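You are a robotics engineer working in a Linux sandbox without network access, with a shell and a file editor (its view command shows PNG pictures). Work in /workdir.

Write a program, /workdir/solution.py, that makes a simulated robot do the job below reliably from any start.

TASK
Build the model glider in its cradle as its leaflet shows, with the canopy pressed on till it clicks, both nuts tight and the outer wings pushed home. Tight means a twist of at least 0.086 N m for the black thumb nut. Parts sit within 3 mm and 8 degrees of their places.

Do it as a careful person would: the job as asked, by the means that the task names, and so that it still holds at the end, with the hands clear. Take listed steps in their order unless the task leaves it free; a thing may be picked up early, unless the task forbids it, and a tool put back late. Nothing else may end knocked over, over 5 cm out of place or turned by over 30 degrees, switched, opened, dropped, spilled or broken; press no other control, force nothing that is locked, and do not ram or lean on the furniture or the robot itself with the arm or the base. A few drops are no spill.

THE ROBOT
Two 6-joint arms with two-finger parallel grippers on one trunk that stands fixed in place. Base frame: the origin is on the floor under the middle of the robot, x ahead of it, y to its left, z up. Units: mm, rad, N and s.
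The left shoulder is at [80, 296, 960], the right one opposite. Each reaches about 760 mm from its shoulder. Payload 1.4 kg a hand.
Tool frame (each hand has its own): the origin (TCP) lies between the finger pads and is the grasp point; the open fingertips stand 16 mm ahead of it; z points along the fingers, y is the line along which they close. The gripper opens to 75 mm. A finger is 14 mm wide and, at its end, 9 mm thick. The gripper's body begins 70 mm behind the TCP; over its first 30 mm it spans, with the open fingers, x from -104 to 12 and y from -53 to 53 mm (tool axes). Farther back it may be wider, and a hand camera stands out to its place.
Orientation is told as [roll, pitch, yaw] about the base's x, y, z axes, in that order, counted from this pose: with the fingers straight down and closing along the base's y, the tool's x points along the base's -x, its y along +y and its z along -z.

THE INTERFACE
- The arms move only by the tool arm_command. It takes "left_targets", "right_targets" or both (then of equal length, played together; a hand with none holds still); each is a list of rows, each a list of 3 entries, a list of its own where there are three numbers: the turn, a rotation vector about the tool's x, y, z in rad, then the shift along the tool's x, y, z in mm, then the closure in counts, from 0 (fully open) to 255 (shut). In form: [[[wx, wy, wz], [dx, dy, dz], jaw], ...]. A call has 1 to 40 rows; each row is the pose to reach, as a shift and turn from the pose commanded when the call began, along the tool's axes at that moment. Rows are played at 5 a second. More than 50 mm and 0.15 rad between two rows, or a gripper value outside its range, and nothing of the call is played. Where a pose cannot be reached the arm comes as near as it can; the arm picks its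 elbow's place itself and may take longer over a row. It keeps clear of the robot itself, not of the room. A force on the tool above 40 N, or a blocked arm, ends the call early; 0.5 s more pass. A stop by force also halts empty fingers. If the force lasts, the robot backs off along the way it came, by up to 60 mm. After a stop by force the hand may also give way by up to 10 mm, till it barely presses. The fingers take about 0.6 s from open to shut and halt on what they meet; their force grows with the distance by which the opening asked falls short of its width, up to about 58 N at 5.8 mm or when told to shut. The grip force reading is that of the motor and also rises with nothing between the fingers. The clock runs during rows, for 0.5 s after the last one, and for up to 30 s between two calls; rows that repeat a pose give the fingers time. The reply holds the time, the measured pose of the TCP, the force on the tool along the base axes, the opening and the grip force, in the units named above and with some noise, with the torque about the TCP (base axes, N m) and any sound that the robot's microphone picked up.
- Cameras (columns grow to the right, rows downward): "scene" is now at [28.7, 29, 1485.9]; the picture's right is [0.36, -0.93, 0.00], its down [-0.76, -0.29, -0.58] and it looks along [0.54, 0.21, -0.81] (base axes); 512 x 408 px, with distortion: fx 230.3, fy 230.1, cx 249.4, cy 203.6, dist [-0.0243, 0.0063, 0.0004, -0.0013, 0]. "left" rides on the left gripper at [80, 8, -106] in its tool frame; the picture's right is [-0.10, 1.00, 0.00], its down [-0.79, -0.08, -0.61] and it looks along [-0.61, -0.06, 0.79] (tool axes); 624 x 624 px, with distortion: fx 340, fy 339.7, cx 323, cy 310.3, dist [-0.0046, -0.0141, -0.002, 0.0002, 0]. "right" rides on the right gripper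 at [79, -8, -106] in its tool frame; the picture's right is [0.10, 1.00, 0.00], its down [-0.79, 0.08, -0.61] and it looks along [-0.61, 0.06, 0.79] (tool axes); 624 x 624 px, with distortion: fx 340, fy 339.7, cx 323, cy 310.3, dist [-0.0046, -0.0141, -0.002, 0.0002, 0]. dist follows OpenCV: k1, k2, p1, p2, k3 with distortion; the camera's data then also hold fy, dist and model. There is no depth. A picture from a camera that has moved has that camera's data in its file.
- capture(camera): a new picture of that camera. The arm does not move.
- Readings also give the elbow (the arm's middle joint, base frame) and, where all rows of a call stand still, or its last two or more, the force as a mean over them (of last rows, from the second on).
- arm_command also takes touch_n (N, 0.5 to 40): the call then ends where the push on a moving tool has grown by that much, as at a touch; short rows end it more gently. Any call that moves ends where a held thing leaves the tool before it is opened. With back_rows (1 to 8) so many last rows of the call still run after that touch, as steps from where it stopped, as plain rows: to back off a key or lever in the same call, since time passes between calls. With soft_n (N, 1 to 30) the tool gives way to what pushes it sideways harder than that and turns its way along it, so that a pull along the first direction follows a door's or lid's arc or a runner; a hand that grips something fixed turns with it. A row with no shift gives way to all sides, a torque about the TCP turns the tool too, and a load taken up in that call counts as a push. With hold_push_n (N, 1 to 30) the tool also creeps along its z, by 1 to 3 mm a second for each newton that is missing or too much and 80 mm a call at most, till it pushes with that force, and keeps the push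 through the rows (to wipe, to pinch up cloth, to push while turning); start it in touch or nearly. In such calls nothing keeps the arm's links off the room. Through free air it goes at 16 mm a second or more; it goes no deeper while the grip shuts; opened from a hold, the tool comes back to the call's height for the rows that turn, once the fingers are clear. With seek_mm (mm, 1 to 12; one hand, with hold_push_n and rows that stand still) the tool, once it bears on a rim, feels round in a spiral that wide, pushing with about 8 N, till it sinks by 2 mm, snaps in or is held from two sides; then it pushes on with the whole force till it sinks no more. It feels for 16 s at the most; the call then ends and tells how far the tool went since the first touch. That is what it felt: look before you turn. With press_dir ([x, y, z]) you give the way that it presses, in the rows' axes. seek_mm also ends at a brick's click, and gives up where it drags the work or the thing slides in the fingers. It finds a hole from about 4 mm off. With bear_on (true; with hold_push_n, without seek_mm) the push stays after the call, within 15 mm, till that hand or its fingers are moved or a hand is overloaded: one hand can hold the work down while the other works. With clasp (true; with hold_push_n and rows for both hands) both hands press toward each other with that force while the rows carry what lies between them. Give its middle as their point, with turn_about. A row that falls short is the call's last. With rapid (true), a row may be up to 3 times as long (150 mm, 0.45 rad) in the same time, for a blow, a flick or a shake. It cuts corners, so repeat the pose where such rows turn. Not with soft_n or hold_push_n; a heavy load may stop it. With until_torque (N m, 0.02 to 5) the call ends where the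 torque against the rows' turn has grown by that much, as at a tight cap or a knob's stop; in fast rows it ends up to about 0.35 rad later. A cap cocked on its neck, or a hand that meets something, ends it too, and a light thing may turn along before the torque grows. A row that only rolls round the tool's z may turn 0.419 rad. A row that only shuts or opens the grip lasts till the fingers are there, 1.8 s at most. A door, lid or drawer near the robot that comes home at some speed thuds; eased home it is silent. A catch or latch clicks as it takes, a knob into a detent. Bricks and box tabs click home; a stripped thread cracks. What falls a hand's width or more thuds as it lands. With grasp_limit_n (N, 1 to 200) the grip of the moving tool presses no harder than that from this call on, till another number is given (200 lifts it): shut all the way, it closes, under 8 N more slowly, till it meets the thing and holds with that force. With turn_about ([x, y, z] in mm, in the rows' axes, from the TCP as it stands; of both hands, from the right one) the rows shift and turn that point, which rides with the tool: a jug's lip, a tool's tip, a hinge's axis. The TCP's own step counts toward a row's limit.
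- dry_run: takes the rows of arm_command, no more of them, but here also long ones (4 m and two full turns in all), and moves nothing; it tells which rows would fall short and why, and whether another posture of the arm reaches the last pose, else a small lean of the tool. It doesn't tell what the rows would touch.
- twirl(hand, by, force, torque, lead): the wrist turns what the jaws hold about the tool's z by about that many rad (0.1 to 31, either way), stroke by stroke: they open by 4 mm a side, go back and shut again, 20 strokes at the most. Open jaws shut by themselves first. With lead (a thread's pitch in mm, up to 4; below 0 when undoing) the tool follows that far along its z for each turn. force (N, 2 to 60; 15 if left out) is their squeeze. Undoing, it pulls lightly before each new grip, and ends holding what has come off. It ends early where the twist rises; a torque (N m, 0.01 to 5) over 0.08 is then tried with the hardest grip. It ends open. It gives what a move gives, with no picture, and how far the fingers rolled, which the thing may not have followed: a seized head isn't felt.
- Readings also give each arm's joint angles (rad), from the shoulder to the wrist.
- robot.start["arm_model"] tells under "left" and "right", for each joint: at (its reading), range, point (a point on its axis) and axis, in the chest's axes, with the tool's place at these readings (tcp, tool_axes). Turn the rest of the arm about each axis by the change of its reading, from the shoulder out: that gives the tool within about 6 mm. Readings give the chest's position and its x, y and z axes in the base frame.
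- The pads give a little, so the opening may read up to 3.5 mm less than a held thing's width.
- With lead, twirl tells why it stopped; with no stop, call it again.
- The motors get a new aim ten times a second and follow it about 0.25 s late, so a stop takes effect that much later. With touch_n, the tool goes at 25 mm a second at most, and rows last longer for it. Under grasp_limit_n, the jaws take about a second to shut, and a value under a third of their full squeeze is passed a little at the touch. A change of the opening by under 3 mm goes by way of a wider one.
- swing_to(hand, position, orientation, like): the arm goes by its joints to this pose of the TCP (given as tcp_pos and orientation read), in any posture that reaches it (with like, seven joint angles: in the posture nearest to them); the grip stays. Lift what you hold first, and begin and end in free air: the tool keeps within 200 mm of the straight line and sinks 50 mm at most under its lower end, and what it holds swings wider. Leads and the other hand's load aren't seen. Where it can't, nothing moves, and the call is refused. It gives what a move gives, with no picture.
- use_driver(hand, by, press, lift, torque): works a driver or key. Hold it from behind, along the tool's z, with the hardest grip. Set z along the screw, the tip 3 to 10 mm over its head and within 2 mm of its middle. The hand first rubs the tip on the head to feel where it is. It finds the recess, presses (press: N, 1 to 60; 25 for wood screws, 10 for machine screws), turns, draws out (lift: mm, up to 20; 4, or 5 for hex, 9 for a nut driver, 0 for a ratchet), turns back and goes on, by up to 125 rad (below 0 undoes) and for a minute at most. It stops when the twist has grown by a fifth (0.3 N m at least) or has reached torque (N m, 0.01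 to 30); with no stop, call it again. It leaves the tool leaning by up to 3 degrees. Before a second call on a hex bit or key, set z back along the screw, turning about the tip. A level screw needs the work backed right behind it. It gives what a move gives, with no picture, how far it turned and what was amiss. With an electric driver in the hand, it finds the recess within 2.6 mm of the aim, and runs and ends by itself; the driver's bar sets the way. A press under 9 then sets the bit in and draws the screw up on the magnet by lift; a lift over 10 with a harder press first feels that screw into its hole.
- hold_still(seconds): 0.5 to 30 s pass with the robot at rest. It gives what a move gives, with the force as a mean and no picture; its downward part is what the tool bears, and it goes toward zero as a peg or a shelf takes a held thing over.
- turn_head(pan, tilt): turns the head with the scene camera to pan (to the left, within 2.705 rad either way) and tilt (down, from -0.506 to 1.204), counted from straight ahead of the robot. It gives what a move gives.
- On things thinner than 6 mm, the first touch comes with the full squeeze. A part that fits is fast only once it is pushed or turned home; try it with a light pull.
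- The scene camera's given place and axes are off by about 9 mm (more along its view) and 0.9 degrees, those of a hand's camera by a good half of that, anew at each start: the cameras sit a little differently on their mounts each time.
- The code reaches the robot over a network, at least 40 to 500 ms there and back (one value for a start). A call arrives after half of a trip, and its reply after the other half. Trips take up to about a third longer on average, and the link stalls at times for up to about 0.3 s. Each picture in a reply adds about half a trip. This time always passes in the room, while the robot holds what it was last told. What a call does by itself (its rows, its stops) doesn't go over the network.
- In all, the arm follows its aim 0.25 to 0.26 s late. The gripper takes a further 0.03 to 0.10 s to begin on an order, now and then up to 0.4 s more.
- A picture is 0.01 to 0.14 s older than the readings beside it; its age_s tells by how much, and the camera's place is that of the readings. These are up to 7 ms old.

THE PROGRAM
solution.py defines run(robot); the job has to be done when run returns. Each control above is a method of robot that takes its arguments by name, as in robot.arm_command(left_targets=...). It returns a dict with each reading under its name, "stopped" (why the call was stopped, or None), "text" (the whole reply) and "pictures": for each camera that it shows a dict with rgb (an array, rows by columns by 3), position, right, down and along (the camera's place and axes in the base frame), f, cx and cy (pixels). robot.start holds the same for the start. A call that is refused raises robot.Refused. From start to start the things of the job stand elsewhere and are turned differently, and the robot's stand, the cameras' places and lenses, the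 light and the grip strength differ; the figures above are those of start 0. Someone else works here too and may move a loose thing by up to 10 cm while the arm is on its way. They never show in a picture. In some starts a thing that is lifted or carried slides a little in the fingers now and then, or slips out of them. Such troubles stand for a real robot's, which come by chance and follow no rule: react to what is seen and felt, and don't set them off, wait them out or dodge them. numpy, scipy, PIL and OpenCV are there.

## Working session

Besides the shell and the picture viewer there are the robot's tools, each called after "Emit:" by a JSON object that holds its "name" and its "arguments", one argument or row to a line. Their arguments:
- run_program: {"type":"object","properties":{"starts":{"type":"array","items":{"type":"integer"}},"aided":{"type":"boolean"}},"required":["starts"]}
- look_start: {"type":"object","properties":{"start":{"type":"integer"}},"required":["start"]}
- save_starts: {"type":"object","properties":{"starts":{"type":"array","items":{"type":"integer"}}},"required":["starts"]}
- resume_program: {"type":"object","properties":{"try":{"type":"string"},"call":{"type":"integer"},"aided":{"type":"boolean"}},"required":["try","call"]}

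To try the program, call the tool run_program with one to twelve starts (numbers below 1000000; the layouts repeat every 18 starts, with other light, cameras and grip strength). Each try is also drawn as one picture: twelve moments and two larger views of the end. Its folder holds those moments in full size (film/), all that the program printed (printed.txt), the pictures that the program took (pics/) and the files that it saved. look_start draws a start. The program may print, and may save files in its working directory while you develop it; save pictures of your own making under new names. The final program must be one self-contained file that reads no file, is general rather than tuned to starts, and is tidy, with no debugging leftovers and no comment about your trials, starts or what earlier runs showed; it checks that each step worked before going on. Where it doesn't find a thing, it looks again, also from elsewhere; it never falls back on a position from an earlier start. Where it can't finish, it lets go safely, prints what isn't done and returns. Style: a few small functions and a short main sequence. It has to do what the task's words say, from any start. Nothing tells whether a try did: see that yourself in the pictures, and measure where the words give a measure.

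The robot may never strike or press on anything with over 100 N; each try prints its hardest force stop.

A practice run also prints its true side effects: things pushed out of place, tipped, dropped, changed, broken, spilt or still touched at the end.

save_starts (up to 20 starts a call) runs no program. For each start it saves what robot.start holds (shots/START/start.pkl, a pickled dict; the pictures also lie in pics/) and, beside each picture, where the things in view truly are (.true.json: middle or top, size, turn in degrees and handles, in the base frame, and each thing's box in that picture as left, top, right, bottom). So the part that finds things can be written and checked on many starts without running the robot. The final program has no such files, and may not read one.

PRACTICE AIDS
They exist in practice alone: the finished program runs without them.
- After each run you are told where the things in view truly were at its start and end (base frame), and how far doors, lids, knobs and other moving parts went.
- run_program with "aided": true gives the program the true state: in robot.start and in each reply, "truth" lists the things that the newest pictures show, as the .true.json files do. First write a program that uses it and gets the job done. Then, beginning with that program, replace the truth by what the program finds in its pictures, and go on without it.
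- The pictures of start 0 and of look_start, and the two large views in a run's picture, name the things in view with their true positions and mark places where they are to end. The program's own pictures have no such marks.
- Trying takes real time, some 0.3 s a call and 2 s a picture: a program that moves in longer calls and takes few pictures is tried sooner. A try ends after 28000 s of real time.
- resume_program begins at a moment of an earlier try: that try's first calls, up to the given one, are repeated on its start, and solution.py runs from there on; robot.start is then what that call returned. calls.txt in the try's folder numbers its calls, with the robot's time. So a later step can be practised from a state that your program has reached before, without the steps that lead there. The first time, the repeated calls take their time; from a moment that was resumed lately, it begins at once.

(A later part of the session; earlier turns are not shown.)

```bash
cd /workdir; cat src/45_parts.py src/50_bench.py
```

```text
# ---------------------------------------------------------------- the parts, how to hold them and where they go

Grip, Site = namedtuple('Grip', 'tool width cost'), namedtuple('Site', 'pose rest')
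ACROSS, ALONG, AROUND = np.radians([0, 180]), np.radians([90, 270]), np.radians(np.arange(0, 360, 15))
LIFT = np.outer((0, 15, 50), UP)
DIHEDRAL, THREAD, PIN, TAIL_HOLE = 0.12, 5.5, 6.3, pose((-7.2, 0, 0))


def fingertips_at(x, y, floor, yaw, tilt):
    """The tool's pose with the pads about x and y and the fingertips down to the floor. The tilt is about the line of closing."""
    height = floor + 5 * np.cos(tilt) + 6 * abs(np.sin(tilt))
    return pose((x, y, height), rz(yaw) @ ry(-tilt) @ DOWN) @ pose((0, 0, -11))


def grips(shape, spots, yaws, tilt_cost):
    """Ways to hold a shape, at spots of (x, y, floor, cost), or at a pinch a little short of them."""
    found, surface = [], np.vstack([shape.points, shape.skin])
    for (*spot, cost), yaw, tilt, short in product(spots, yaws, np.radians(range(-45, 66, 5)), (0, 4)):
        tool = pose(rz(yaw) @ (-short, 0, 0)) @ fingertips_at(*spot, yaw, tilt)
        side, across, depth = apply(inv(tool), surface).T
        between = (side < 6) & (side > 0.87 * depth - 20.5) & (abs(depth) < 16)
        held, on_pads = across[between], across[between & (side > -6)]
        if len(on_pads) and np.ptp(held) < np.ptp(on_pads) + 4:
            found.append(Grip(tool @ pose((0, (held.min() + held.max()) / 2, 0)), np.ptp(held), cost + tilt_cost * tilt ** 2 + 0.6 * short))
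    return found


def swivel(angle):
    """A turn of the tailplane about the hole for its stud."""
    return TAIL_HOLE @ pose(turn=rz(angle)) @ inv(TAIL_HOLE)


class Socket(namedtuple('Socket', 'body seat depth way push')):
    """Where a part goes: its pose on the body, how deep it goes in along which of its own axes, and how far the hand pushes on."""

    @property
    def pose(self):
        return self.body.pose @ self.seat

    @property
    def inward(self):
        return self.pose[:3, :3] @ self.way

    def tool(self, arm, before, aside=0):
        """The tool's pose that holds the load so far before the seat. At the end of the arm's reach the load leans a little."""
        place = self.pose[:3, 3] - before * self.inward + aside
        tools = np.array([pose(place, ry(-lean) @ self.pose[:3, :3]) for lean in np.radians(range(8))]) @ inv(arm.load.place)
        return tools[np.minimum(leeway(arm.solve_roughly(pose((4, 0, 0)) @ tools)), 0.04).argmax()]


class Part(Thing):
    """A part of the glider. Its seat is its place on the body that takes it; it goes in by its depth, along its way.
    It goes in just as well with any of its turns about the vertical, and at a pinch askew, to be twisted home later.
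    It rests on its holder, if it has one, at that height."""

    def __init__(self, name, shape, body, seat, depth, spots, yaws=ACROSS,
                 turns=(0,), askew=(), holder=None, height=0, way=(0, 0, -1), push=6, dullness=1, roll=2, hole=None, clamps=None, squeeze=75, tilt_cost=1, falls=(np.eye(3),)):
        super().__init__(name, shape)
        self.grips = grips(shape, spots, yaws, tilt_cost)
        self.turns = np.array([pose(turn=rz(turn)) for turn in turns])
        self.seatings = np.array([*self.turns, *(raised(swivel(angle), PIN) for angle in askew)])
        self.body, self.seat, self.depth, self.way, self.hole, self.clamps = body, seat, depth, np.array(way, float), hole, clamps
        self.holder, self.upright = holder and Thing(name + "'s holder", holder), pose((0, 0, TABLE + height))
        self.push, self.dullness, self.roll, self.squeeze, self.falls = push, dullness, roll, squeeze, falls
        self.rest, self.origin, self.grasped, self.hints = self.upright, None, None, []

    @property
    def lying(self):
        """Its pose, with the height and slant that its way of resting gives it."""
        shift = self.pose @ inv(self.rest)
        level = pose(turn=rz(heading(shift))) @ self.rest
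        return pose((self.middle - apply(level, self.shape.middle)) * (1, 1, 0)) @ level

    @property
    def berth(self):
        return 4 * (self.name == 'pod' and self.parent is None)

    @property
    def on_holder(self):
        return self.holder is not None and self.rest is self.upright

    @property
    def engaged(self):
        """Whether it sticks in its socket, at least part of the way."""
        return norm((self.pose - self.goal)[:3, 3]) < self.depth + 4

    @property
    def slid(self):
        """Whether it has moved much in the fingers."""
        return separation(inv(self.grasped), inv(self.place), 30) > 6

    def standing(self, turn):
        """Its pose, turned so, with its middle over the origin and its lowest point level with it."""
        corners = self.shape.corners @ turn.T
        return pose(-np.r_[(turn @ self.shape.middle)[:2], corners[:, 2].min()], turn)

    def forget(self):
        self.parent = self.place = None

    @property
    def goal(self):
        return (self.body.goal if self.body.parent is None and isinstance(self.body, Part) else self.body.pose) @ self.seat

    @property
    def entry(self):
        """Shifts from the goal that the hand passes through."""
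        mouth = self.goal[:3, :3] @ self.way * -(self.depth + 12)
        return [*LIFT[:2], mouth, mouth + (0, 0, 25)]


def glider_parts(cradle):
    """The parts in the order of the leaflet."""
    def by_chord(rear, spans, shallow):
        spots = [(rear, y, floor, abs(y) / 40 + cost) for y, (floor, cost) in product(spans, ((-3, 0), (0.9, shallow)))]
        return dict(spots=spots, yaws=ALONG, height=18, push=4.5)

    def nut(name, plate, x, z):
        return Part(name, nut_shape(), fuselage, pose((x, 0, z + THREAD)), 3.5, [(0, 0, 1.3, 0)], AROUND,
                    turns=AROUND, push=3.5, hole=pose(), clamps=plate, squeeze=3)

    def wing(colour, side):
        rails = [box(-30, 30, side * y0, side * y1, -18, top) for y0, y1, top in ((13, 133, -12), (19, 27, 0), (119, 127, 0))]
        spots = [(28, side * y, floor, cost) for y, floor, cost in ((10, -3, 0), (38, -3, 0.5), (60, -3, 1), (38, 1, 1.5), (10, 1, 1.5), (60, 1, 2))]
        return Part(colour + ' wing', wing_shape(colour, side), centre, pose((0, side * 45.6, -0.3), rx(side * DIHEDRAL)), 25, spots, ALONG,
                    holder=Shape([('', rail) for rail in rails]), height=18, way=(0, -side, 0), push=9)

    fuselage = Part('fuselage', fuselage_shape(), cradle, pose((4.6, 0, 29.8)), 9.5, [(20, 0, 13, 0), (-5, 0, 13, 0.5), (-25, 0, 13, 1)],
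                    holder=trestle_shape(), height=16)
    centre = Part('wing centre', centre_shape(), fuselage, pose((29.5, 0, 45.7)), 17.5,
                  holder=rack_shape(-41, 130, 50, 30), **by_chord(28, (20, -20, 40, -40), 2))
    parts = [fuselage,
             Part('battery', battery_shape(), fuselage, pose((-34.65, 0, 15.7)), 14, [(0, 0, 16.5, 0)], turns=ACROSS),
             Part('weight', weight_shape(), fuselage, pose((-68.6, 0, 16.2)), 13.5, [(0, 0, 16.5, 0)], AROUND, turns=AROUND),
             Part('canopy', canopy_shape(), fuselage, pose((-50, 0, 29.8)), 11, [(8, 0, 2.5, 0)], push=10),
             Part('tailplane', tailplane_shape(), fuselage, pose((182.25, 0, 31.5)), 13.5, holder=rack_shape(-128, 43, 50, 30),
                  hole=TAIL_HOLE, askew=np.outer((0.35, 0.6, 0.85, 1.1), (1, -1)).flat, **by_chord(21, (0, 7, -7), 0.6)),
             centre, nut('wing nut', 'wing centre', 19.3, 55.7), nut('tail nut', 'tailplane', 175.05, 37.3),
             Part('fin', fin_shape(), fuselage, pose((216.9, 0, 31.5)), 11, [(8, 0, 22, 0), (13, 0, 35, 0.2), (3, 0, 22, 0.5), (7, 0, 35, 0.6), (11, 0, 42, 0.9)], holder=stand_shape(), height=20),
             Part('pod', pod_shape(), fuselage, pose((74.1, 0, 33.7)), 12, [(-1, 0, 42, 0)], dullness=1.25, roll=7, tilt_cost=3),
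             wing('green', 1), wing('red', -1)]
    return {part.name: part for part in parts}


def fixtures(cradle):
    """What the hands keep clear of besides the parts: the leaflet, the other kits on the table, and the robot's trunk."""
    blocks = {'leaflet': apply(pose((227, 0, 0), ry(0.64)), box(0, 60, -135, 255, 0, 340)), 'building board': box(-125, 90, 415, 800, 0, 20),
              'other kits': box(-130, 300, 465, 800, 0, 55)}
    found = [Thing(name, Shape([('white', block)]), cradle.pose) for name, block in blocks.items()]
    return [*found, Thing('trunk', Shape([('black', box(-200, 130, -380, 380, 600, 1060))]), pose())]
# ---------------------------------------------------------------- the bench: what is where, and ways between

SURE, LIKELY = 0.95, 0.72  # what a find must be worth to end a search, and to count at all
SIGHT = np.array([-0.22, 0, 0.975])


def gaps(bodies, obstacles, most):
    """How near shapes at poses come to the table and to each obstacle."""
    found = np.full(1 + len(obstacles), float(most))
    for shape, where in bodies:
        found[0] = min(found[0], apply(where, shape.corners)[:, 2].min() - TABLE)
        for k, thing in enumerate(obstacles, 1):
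            between, far = inv(thing.pose) @ where, most + thing.berth
            if thing.shape.gap(apply(between, shape.middle)[None], shape.radius + far) < shape.radius + far:
                gap = min(thing.shape.gap(apply(between, shape.probes), far), shape.gap(apply(inv(between), thing.shape.probes), far))
                found[k] = min(found[k], gap - thing.berth)
    return found


def hand_at(arm, tool, width):
    return [(arm.shape, tool)] + [(finger.shape, tool @ pose((0, side * width / 2, 0))) for side, finger in arm.fingers.items()]


def is_hidden(point, camera, obstacles):
    return any(thing.shape.hides(apply(inv(thing.pose), [point]), apply(inv(thing.pose), camera[:3, 3]), 2)[0] for thing in obstacles)


class Bench:
    """The robot's arms and all that is known to be on the table."""

    def __init__(self, robot):
        self.robot = robot
        self.arms = [Arm(robot, 'left', 1), Arm(robot, 'right', -1)]
        self.cradle = Thing('cradle', cradle_shape())
        self.parts, self.fixtures, self.stand_place = glider_parts(self.cradle), [], None

    @property
    def things(self):
        holders = [part.holder for part in self.parts.values() if part.holder]
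        return [thing for thing in (self.cradle, *self.parts.values(), *holders) if thing.place is not None]

    def nearest_arm(self, point):
        return min(self.arms, key=lambda arm: norm(arm.pose[:3, 3] - point))

    def obstacles(self, *ignored):
        return [thing for thing in self.things if not any(thing.rides_on(other) for other in ignored)] + self.fixtures

    def clearance(self, arm, joints):
        tool = arm.tool(joints)
        load = [(arm.load.shape, tool @ arm.load.place)] if arm.load else []
        return gaps(hand_at(arm, tool, arm.width) + load, self.obstacles(arm), 25).min()

    def travel(self, arm, end):
        """Takes the arm to these joints by the lowest clear way, with the other arm out of it."""
        for other in self.arms:
            if other is not arm and abs(other.joints - self.parking(other)).max() > 0.1 and not other.load:
                self.travel_alone(other, self.parking(other))
        self.travel_alone(arm, end)

    def travel_alone(self, arm, end):
        if leeway(end) < 0:
            raise OutOfReach(f'the {arm.name} arm cannot reach that far')
        wanted, ways = min(self.clearance(arm, arm.joints), self.clearance(arm, end)) - 2, []
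        for lift in [*np.outer((0, 0.08, 0.16, 0.28, 0.45), (0, 1, 0, 0, 0, 0)), *np.outer((0.15, 0.3, 0.5), (0, 1, -0.9, 0, 0, 0))]:
            corners = [arm.joints - lift, end - lift, end] if lift.any() else [end]
            path = [joints for start, stop in pairwise([arm.joints, *corners]) for joints in steps_between(start, stop, 25)]
            ways.append((min(self.clearance(arm, joints) for joints in path), corners))
            if ways[-1][0] >= wanted:
                break
        clear, corners = max(ways, key=lambda way: way[0])
        if clear < min(wanted, 4):
            raise OutOfReach(f'the {arm.name} arm has no clear way')
        arm.follow(corners)

    @staticmethod
    def parking(arm):
        return np.array([arm.side * 0.9, 0.0, 1.6, 1.3, 0, 0])

    def views(self, arm, point, distance):
        """Joints at which the camera has the point in the open part of its picture, the plainest views first."""
        azimuth, found = np.arctan2(*(point - arm.shoulder[:3, 3])[1::-1]), []
        for turn, lean, tilt in product(np.radians([0, 40, -40, 80, -80]), np.radians([0, 20, -20, 40, -40]), np.radians(np.arange(-15, 61, 15))):
            tool = pose(point, rz(azimuth + turn) @ rx(lean) @ ry(-tilt) @ DOWN) @ pose(-arm.mount[:3, 3] - distance * SIGHT)
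            joints = arm.solve(tool)
            if leeway(joints) > 0.15 and tool[2, 3] > TABLE + 130 and self.clearance(arm, joints) >= 25:
                found.append((tilt ** 2 + lean ** 2 + 0.2 * turn ** 2, joints))
        return [joints for _, joints in sorted(found, key=lambda view: view[0])]

    def tour(self, arm, views):
        """Yields a picture from each of these views that the arm can get to."""
        for view in views:
            with suppress(OutOfReach):
                self.travel(arm, view)
                yield arm.look()

    def look_around(self, arm, point, blockers, count):
        """Takes a picture from where the arm is, and then, one by one, so many from other places. Yields whether the arm has moved."""
        arm.look()
        yield False
        views = [view for view in self.views(arm, point, 250) if not is_hidden(point, arm.tool(view) @ arm.mount, blockers)]
        for _ in islice(self.tour(arm, views[::max(1, min(4, len(views) // count))]), count):
            yield True

    def search(self, picture, thing, rest, sigma, rider=None):
        """Looks for the thing, with what may come with it, all over a picture. Returns what the best find is worth, and its pose."""
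        def find(guess):
            trial = Thing(thing.name, thing.shape, guess)
            riders = [Thing('rider', *rider, trial)] if rider else []
            for scale in (1, 0.5):
                support = fit([picture], trial, sigma * scale, [trial, *riders, *others], pose(trial.middle, rz(heading(guess @ inv(rest)))))
            shown = picture.shows(apply(trial.pose, thing.shape.skin), others).mean()
            apart = all(other.shape.gap(apply(inv(other.pose), trial.middle[None]), 3) > 2 for other in others + self.fixtures if 'holder' not in other.name)
            return apart * (support + colour_scores(picture, thing.shape, trial.pose[None])[0] / 2) * min(1, 0.35 + shown) * (shown > 0.45), trial.pose

        others = [other for other in self.things if not other.rides_on(thing) and other is not getattr(thing, 'holder', None)]
        worth, where = max([(0, None), *map(find, guesses(picture, thing.shape, rest, others))], key=lambda found: found[0])
        if worth < 0.45:
            return worth, where
        middle, turns = pose(apply(where, thing.shape.middle)), (np.pi,) if worth > SURE else (np.pi, 0.5, -0.5, 1.1, -1.1, 2.6, -2.6)
        return max([(worth, where), *(find(middle @ pose(turn=rz(turn)) @ inv(middle) @ where) for turn in turns)], key=lambda found: found[0])

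    def find_cradle(self):
        shot = self.robot.start['pictures']['scene']
        for pan in (0, 0.4, -0.4, None):
            worth, where = self.search(Picture(shot, camera_pose(shot)), self.cradle, pose((0, 0, TABLE)), spread((6, 6, 1), (0.5, 0.5, 3)))
            if worth > 0.9:
                self.cradle.place = self.cradle.anchor = pose((*where[:2, 3], TABLE), rz(heading(where)))
                self.fixtures = fixtures(self.cradle)
                return
            if pan is None:
                raise Trouble('the cradle was not found')
            for arm in self.arms:
                self.travel_alone(arm, self.parking(arm))
            self.robot.turn_head(pan=pan, tilt=1.0)
            shot = self.robot.capture(camera='scene')['pictures']['scene']

    def sight_cradle(self, picture, unsure):
        """Where a picture shows the cradle, and how sure that is."""
        home, finds = self.cradle.anchor, [(0, None)]
        for guess in [home, *(guesses(picture, self.cradle.shape, pose((0, 0, TABLE)), [], 3) if unsure > 0.2 else [])]:
            trial = Thing('cradle', self.cradle.shape, guess)
            for sigma in (spread(3 + 9 * unsure, 0.5 + 2 * unsure), spread(2 + 4 * unsure, 0.7 + unsure), spread(2, 0.7)):
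                support = fit([picture], trial, sigma, [trial])
            if separation(trial.pose, home, 250) < 25 + 70 * unsure:
                finds.append((support, trial.pose))
        return max(finds, key=lambda find: find[0])

    def calibrate(self, arm):
        """Looks at the cradle from very different postures, to learn how far the arm's readings are off."""
        shots = [self.robot.start['pictures'][arm.name]]
        arm.find_fingers(shots)
        views = self.views(arm, apply(self.cradle.pose, (60, 0, 10)), 310)
        chosen = views[:1]
        for _ in range(16):
            chosen.append(max(views, key=lambda view: min(norm((view - old) * (1, 1, 1, 1, 1.5, 0.6)) for old in chosen)))
        for picture in self.tour(arm, chosen):
            shots.append(picture.shot)
            support, where = self.sight_cradle(picture, 0.5 ** len(arm.sightings))
            if support: show(self, Thing('cradle', self.cradle.shape, where), [picture], self.cradle.anchor, support)  #dev
            if support > 0.62:
                arm.sightings.append((picture.joints, inv(picture.camera) @ where))
                arm.calibrate(self.cradle.anchor)
            if len(arm.sightings) == 6:
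                break
        if len(arm.sightings) < 4:
            raise Trouble(f'the {arm.name} camera does not make out the cradle')
        arm.find_fingers(shots)
        arm.calibrate(self.cradle.anchor)

    def spot(self, picture, part, least):
        """Looks for a loose part all over a picture, and notes where it is, if the find is worth more than the least. Returns that worth, or else 0."""
        def find(rest, slant, in_holder=None):
            sigma, rider = spread((4, 4, 1 + slant), (0.3 + slant, 0.3 + slant, 5)), part.holder and in_holder is not None and (part.holder.shape, in_holder)
            worth, where = self.search(picture, part, rest, sigma, rider)
            return worth * (1 - slant / 50), where, where if slant else rest, in_holder

        finds = [find(part.upright, 0, pose(-np.array(slot))) for slot in [(0, 0, 0), SPARE_SLOT][:1 + (part.name == 'fin')]]
        if part.grasped is not None:
            finds += [find(pose((0, 0, TABLE + slant)) @ part.standing(turn), slant) for turn, slant in product(part.falls, (0, 7))]
        worth, where, rest, in_holder = max(finds, key=lambda found: found[0])
        if worth > 0.6: show(self, Thing(part.name, part.shape, where), [picture], where, worth)  #dev
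        if worth * part.dullness > 0.55:
            part.hints.append((worth, where[:3, 3]))
        worth = worth and worth * part.dullness * np.interp(norm(where[:3, 3] - picture.eye), (400, 550), (1, 0.7))
        if worth <= least:
            return 0
        part.rest, part.place = rest, where
        if part.on_holder and (part.origin is None or part.name == 'fin'):
            part.holder.place = part.lying @ in_holder
        return worth

    def survey(self, parts):
        """Looks over the table, from one place after another, and closer wherever a part may have shown, until all are found for sure or all has been seen twice."""
        def look_at(point, distance, choice):
            for arm in sorted(self.arms, key=lambda arm: -arm.side * point[1]):
                for picture in self.tour(arm, self.views(arm, point, distance)[choice:choice + 3]):
                    best.update({part: self.spot(picture, part, best[part]) or best[part] for part in parts if best[part] < SURE})
                    return

        best = dict.fromkeys(parts, LIKELY)
        for part in parts:
            part.forget()
            part.hints = []
        spots = [(80, -170), (80, 140), (60, 330), (60, -300), (190, 280), (0, 0), (190, -200), (-50, 230), (-50, -180), (-100, 340)]
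        for choice in (0, 4):
            for point in apply(self.cradle.pose, [(x, y, 0) for x, y in spots]):
                if min(best.values()) < 0.85:
                    look_at(point, 330, choice)
            for part, rank in product(parts, range(3)):
                if best[part] < SURE and part.hints:
                    part.hints.sort(key=lambda hint: hint[0])
                    look_at(part.hints.pop()[1], 250, choice + 3 * rank)
        say('SURVEY', ' '.join('%s %.2f' % (part.name[:6], best[part]) for part in parts if best[part] < 1.1), loud=True)  #dev
        if any(part.place is None for part in parts):
            raise Trouble(' and '.join(f'the {part.name}' for part in parts if part.place is None) + ' could not be found')
```

```bash
cd /workdir; cat src/55_plan.py
```

```text
# ---------------------------------------------------------------- choosing arm and grip

Plan = namedtuple('Plan', 'cost arm grip goal')
ROOM = 8  # by this much the jaws stand wider than what they are to take
AWKWARD = 5.6  # a plan that costs more is worth a detour
FINGER_EDGE = pose((13.8, 0, -7.7))  # the tool, from the point of the fingers' far edge with which they push


def strain(arm, tools, way):
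    """For poses of the tool, a cost for how near the joints come to their limits."""
    least = np.min([leeway(arm.solve_roughly(pose(shift) @ tools)) for shift in way], axis=0)
    return np.where(least > 0.04, 0.1 / np.maximum(least, 0.04), np.inf)


def crowding(arm, tool, width, way, obstacles, weights=1):
    """A cost for how near the hand comes to the table and the obstacles on its way."""
    nearest = 10
    for shift in way:
        nearest = np.minimum(nearest, gaps(hand_at(arm, pose(shift) @ tool, width + ROOM), obstacles, 10))
        if nearest.min() < 0.8:
            return np.inf
    return (weights * (10 - nearest) ** 2).sum() / 100


def hindrance(arm, part, grip, where, way, obstacles):
    """The crowding of the hand that has the part there. What the part does not rest on is known less well, and counts for more."""
    near = [thing for thing in obstacles if thing.shape.gap(apply(inv(thing.pose), (where @ grip.tool)[None, :3, 3]), 220) < 220]
    weights = np.array([1, 1, *(1 if way is not LIFT or (part.holder and 'holder' in thing.name) else 4 for thing in near)])
    return crowding(arm, where @ grip.tool, grip.width, way, [Thing(part.name, part.shape, where), *near], weights)


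def can_bring(bench, arm, where, way):
    """Whether the hand has the reach and the room to bring its load there, as it now sits in the fingers."""
    grip = Grip(inv(arm.load.place), arm.width, 0)
    return strain(arm, where @ grip.tool, way) + hindrance(arm, arm.load, grip, where, way, bench.obstacles(arm)) < np.inf


def best_plan(arms, part, start, ends, entry, obstacles):
    """The best arm and grip with which the part can be taken at the start and brought to one of the ends, or None."""
    def room(arm, grip, where, way):
        key = tuple((where @ grip.tool).round(1).flat)
        if key not in known:
            known[key] = hindrance(arm, part, grip, where, way, obstacles)
        return known[key]

    tools = np.array([grip.tool for grip in part.grips])
    costs = np.array([strain(arm, start @ tools, LIFT) + strain(arm, ends[:, None] @ tools, entry) for arm in arms])
    costs += np.add.outer([(end[2, 3] > ends[0, 2, 3] + 3) * (1.5 + abs(heading(end))) for end in ends], [grip.cost for grip in part.grips])
    known, best = {}, Plan(np.inf, None, None, None)
    for a, e, g in zip(*np.unravel_index(np.argsort(costs, axis=None), costs.shape)):
        arm, grip, cost = arms[a], part.grips[g], costs[a, e, g]
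        if cost >= best.cost or (best.arm and len(known) > 100):
            break
        cost += room(arm, grip, start, LIFT)
        cost += cost < best.cost and is_hidden(apply(start, part.shape.middle), raised(start @ grip.tool @ arm.mount, 30), obstacles)
        if cost < best.cost and cost + room(arm, grip, ends[e], entry) < best.cost:
            best = Plan(cost + room(arm, grip, ends[e], entry), arm, grip, ends[e])
    return best if best.arm else None


def hinders(bench, other, part):
    """Whether it is the other part that keeps the hands from taking this one, or from bringing it to its seat."""
    return any(best_plan(bench.arms, part, part.lying, ends, way, bench.obstacles(part, other))
               and not best_plan(bench.arms, part, part.lying, ends, way, bench.obstacles(part))
               for ends, way in ((part.lying[None], LIFT), (part.goal @ part.seatings, part.entry)))


def when_due(bench, part):
    """The obstacles as they will stand when it is the part's turn."""
    parts, fin = list(bench.parts.values()), bench.parts['fin']
    earlier = [other for other in parts[:parts.index(part)] if other.parent is None]
    spare = [Thing('fin', fin.shape, fin.holder.pose @ pose(SPARE_SLOT))] if parts.index(part) < parts.index(fin) else []
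    return bench.obstacles(part, *earlier) + spare + [Thing(other.name, other.shape, other.goal) for other in earlier]


def free_spots(bench, part):
    """A few roomy spots on the table."""
    others, spots, chosen = bench.obstacles(part) + when_due(bench, part), [], []
    for x, y in product(range(-60, 141, 20), range(-260, 381, 20)):
        spot = apply(bench.cradle.anchor, (x, y, 0))
        room = min(other.shape.distance(apply(inv(other.pose), [spot + (0, 0, 10)]))[0] for other in others)
        if abs(y) > 100 and room > part.shape.radius + 12:
            spots.append((abs(spot[0] - 400) + abs(spot[1] - 200) / 2 - 3 * min(room, 80), spot))
    for _, spot in sorted(spots, key=lambda item: item[0]):
        if len(chosen) < 3 and all(norm(spot - other) > 70 for other in chosen):
            chosen.append(spot)
    return chosen


def stopovers(bench, part):
    """Poses to which the part can be moved, to be taken anew."""
    if part.name == 'fin':
        nudged = [pose((x, y, 0)) @ bench.stand_place for x, y in ((0, 22), (-24, 24), (-34, 0), (0, 35), (24, 24), (0, -22))]
        return [part.holder.pose @ pose(SPARE_SLOT)] + [
            where for where in nudged if gaps([(part.holder.shape, where)], bench.obstacles(part, part.holder), 5)[1:].min() > 2]
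    if part.name == 'tailplane' and part.on_holder:
        shifts = product(np.radians((-22, 22, -35, 35, -46, 46, -55, 55)), ((0, 0, 0), (-10, 0, 0), (10, 0, 0)))
        others = bench.obstacles(part, part.holder, bench.parts['wing centre'].holder)
        places = [part.holder.pose @ pose(turn=rz(yaw)) @ pose(shift) for yaw, shift in shifts]
        return [where for where in places if gaps([(part.shape, where)], others, 5)[1:].min() > 4]
    spots = [] if part.name == 'fuselage' else free_spots(bench, part)
    return [pose(spot, rz(yaw)) @ pose(part.shape.middle * (-1, -1, 0)) for spot, yaw in product(spots, np.radians([0, 45, -45, 90, -90]))]


def plan_stopover(bench, part, in_the_way):
    """If the part is in the way, or cannot go to its seat well from where it is: a plan that takes it to a better place."""
    later, dragged = when_due(bench, part), part.name == 'tailplane' and part.on_holder
    overhung = not part.holder and gaps([(part.shape, raised(part.lying, height)) for height in (25, 50)], later, 5)[1:].min() < 5
    direct = not (overhung or in_the_way) and best_plan(bench.arms, part, part.lying, part.goal @ part.seatings, part.entry, later)
    if direct and direct.cost < (2.2 if part.name == 'fin' else AWKWARD if part.on_holder else 4.5):
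        return None
    best, least = None, direct.cost - 0.5 if direct else np.inf
    for tried, stopover in enumerate(stopovers(bench, part)):
        first = Plan(0, None, None, stopover) if dragged else best_plan(bench.arms, part, part.lying, stopover @ part.turns, LIFT, bench.obstacles(part))
        second = first and first.cost < least and best_plan(bench.arms, part, stopover, part.goal @ part.seatings, part.entry, later)
        if second and max(first.cost, second.cost) < least:
            best, least = first, max(first.cost, second.cost)
        if least < (4.8 if dragged else 2.7 + 0.2 * tried):
            break
    return best


def plan_wrench(bench, plate, goal):
    """A plan to straddle the tailplane slantwise with the open fingers, and so to turn it on its rails as far toward the goal as may be, or None."""
    step, obstacles, plans = to_step(inv(plate.lying) @ goal), bench.obstacles(plate), []
    skews = np.sign(step[5]) * np.r_[0.58, 0.7, np.linspace(0.82, 0.82 + abs(step[5]), 9)]
    for arm, yaw, tilt in product(bench.arms, ALONG, np.radians(range(0, 56, 5))):
        tools = [fingertips_at(0, 0, 1.5, yaw + skew, tilt) for skew in skews]
        costs = strain(arm, plate.lying @ tools, LIFT)
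        costs += [cost < np.inf and crowding(arm, plate.lying @ tool, 75 - ROOM, LIFT[:2], obstacles) for tool, cost in zip(tools, costs)]
        for share, cost in zip(np.arange(1, 9) / 8, np.maximum.accumulate(costs)[3:]):
            plans.append(Plan(cost + tilt ** 2 - 5 * share, arm, Grip(tools[0], 75 - ROOM, 0), plate.lying @ from_step(share * step)))
    plan = min(plans, key=lambda plan: plan.cost)
    return plan if plan.cost < np.inf else None


def plan_poke(bench, plate, poses):
    """The arm, and poses of its tool, that push the tailplane through these poses, with the shut fingers on its leading edge."""
    side, obstacles, best = -np.sign(heading(inv(poses[0]) @ poses[-1])), bench.obstacles(plate), (np.inf, None, None)
    for arm, span, height, yaw, tilt in product(bench.arms, (44, 52), (3, 9), np.radians(range(-45, 46, 15)), np.radians(range(20, 56, 7))):
        edge = np.array([0.24 * span - 24.2, side * span, height])
        points = [apply(poses[0], edge + (-10, 2 * side, 0)), *(apply(where, edge) for where in poses)]
        tools = np.array([pose(point, rz(yaw) @ ry(-tilt) @ DOWN) @ FINGER_EDGE for point in points])
        cost = strain(arm, tools, LIFT).max() + (tilt - 0.7) ** 2 + 0.3 * yaw ** 2 + height / 10 + span / 40
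        cost += cost < best[0] and crowding(arm, tools[0], -ROOM, LIFT, [plate, *obstacles])
        cost += cost < best[0] and max(crowding(arm, tool, -ROOM, LIFT[:1], obstacles) for tool in tools[::-5])
        best = (cost, arm, tools) if cost < best[0] else best
    if not best[1]:
        raise OutOfReach(f'neither arm can push the {plate.name} round')
    say('POKE', best[1].name, '%.1f' % best[0], fmt(to_step(inv(poses[0]) @ best[2][1] @ pose((-13.8, 0, 7.7), DOWN)) * (1, 1, 1, 57, 57, 57), 0), loud=True)  #dev
    return best[1:]


def plan_touch(bench, plate, touches, start, end):
    """A plan to take the plate from the start to the end with one of these touches of the open fingers."""
    touched = copy(plate)
    touched.grips = touches
    plan = best_plan(bench.arms, touched, start, end[None], LIFT, bench.obstacles(plate))
    if not plan:
        raise OutOfReach(f'neither arm can get at the {plate.name}')
    return plan


def plan_press(bench, plate, start, end):
    """A plan to press on the tailplane with a fingertip on either side of its stud, and to twist it between these angles."""
    touches = [Grip(TAIL_HOLE @ fingertips_at(0, 0, 7.5, yaw, tilt), 30 - ROOM, (tilt - 0.3) ** 2 + 3 * yaw ** 2)
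               for yaw, tilt in product(np.radians(range(-40, 41, 10)), np.radians(range(10, 61, 5)))]
    return plan_touch(bench, plate, touches, plate.goal @ swivel(start), plate.goal @ swivel(end))


def plan_squaring(bench, plate):
    """A plan to set the wide open fingers just before the leading edge of the wing centre."""
    touches = [Grip(pose((-35, 0, 4.5), ry(-tilt) @ DOWN) @ FINGER_EDGE, 68 - ROOM, 4 * (tilt - 0.5) ** 2) for tilt in np.radians(range(10, 46, 5))]
    return plan_touch(bench, plate, touches, plate.goal, plate.goal)


def plan_strokes(bench, nut):
    """The arm, and poses of the tool in the seated nut's frame, for the longest clockwise stroke that is within reach and clear."""
    obstacles, runs = bench.obstacles(nut), []
    turns = np.array([pose(turn=rz(angle)) for angle in np.arange(2.6, -2.6, -0.1)])
    for arm, grip in product(bench.arms, nut.grips):
        if abs(heading(grip.tool[:3, :3] @ DOWN)) < 0.01 and grip.tool[2, 0] < 0.01:
            tool = raised(grip.tool, np.interp(-grip.tool[2, 0], (0.35, 0.7), (4.5, 2.7)))
            tools = raised(nut.goal, -THREAD) @ turns @ tool
            costs = np.where(arm.solve_roughly(tools)[:, 2] > 0.72, strain(arm, tools, LIFT[:2]), np.inf)
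            costs = [cost + crowding(arm, raised(at, -1.5), grip.width, LIFT[:1], obstacles) if cost < 2 else np.inf for at, cost in zip(tools, costs)]
            for first, count in product(range(len(turns)), range(6, 25)):
                if first + count <= len(turns):
                    runs.append((grip.cost + max(costs[first:first + count]) + 60 / count, arm, turns[first:first + count] @ tool))
    cost, arm, stroke = min(runs, key=lambda run: run[0])
    if cost == np.inf:
        raise Trouble(f'the {nut.name} cannot be turned')
    return arm, stroke
```

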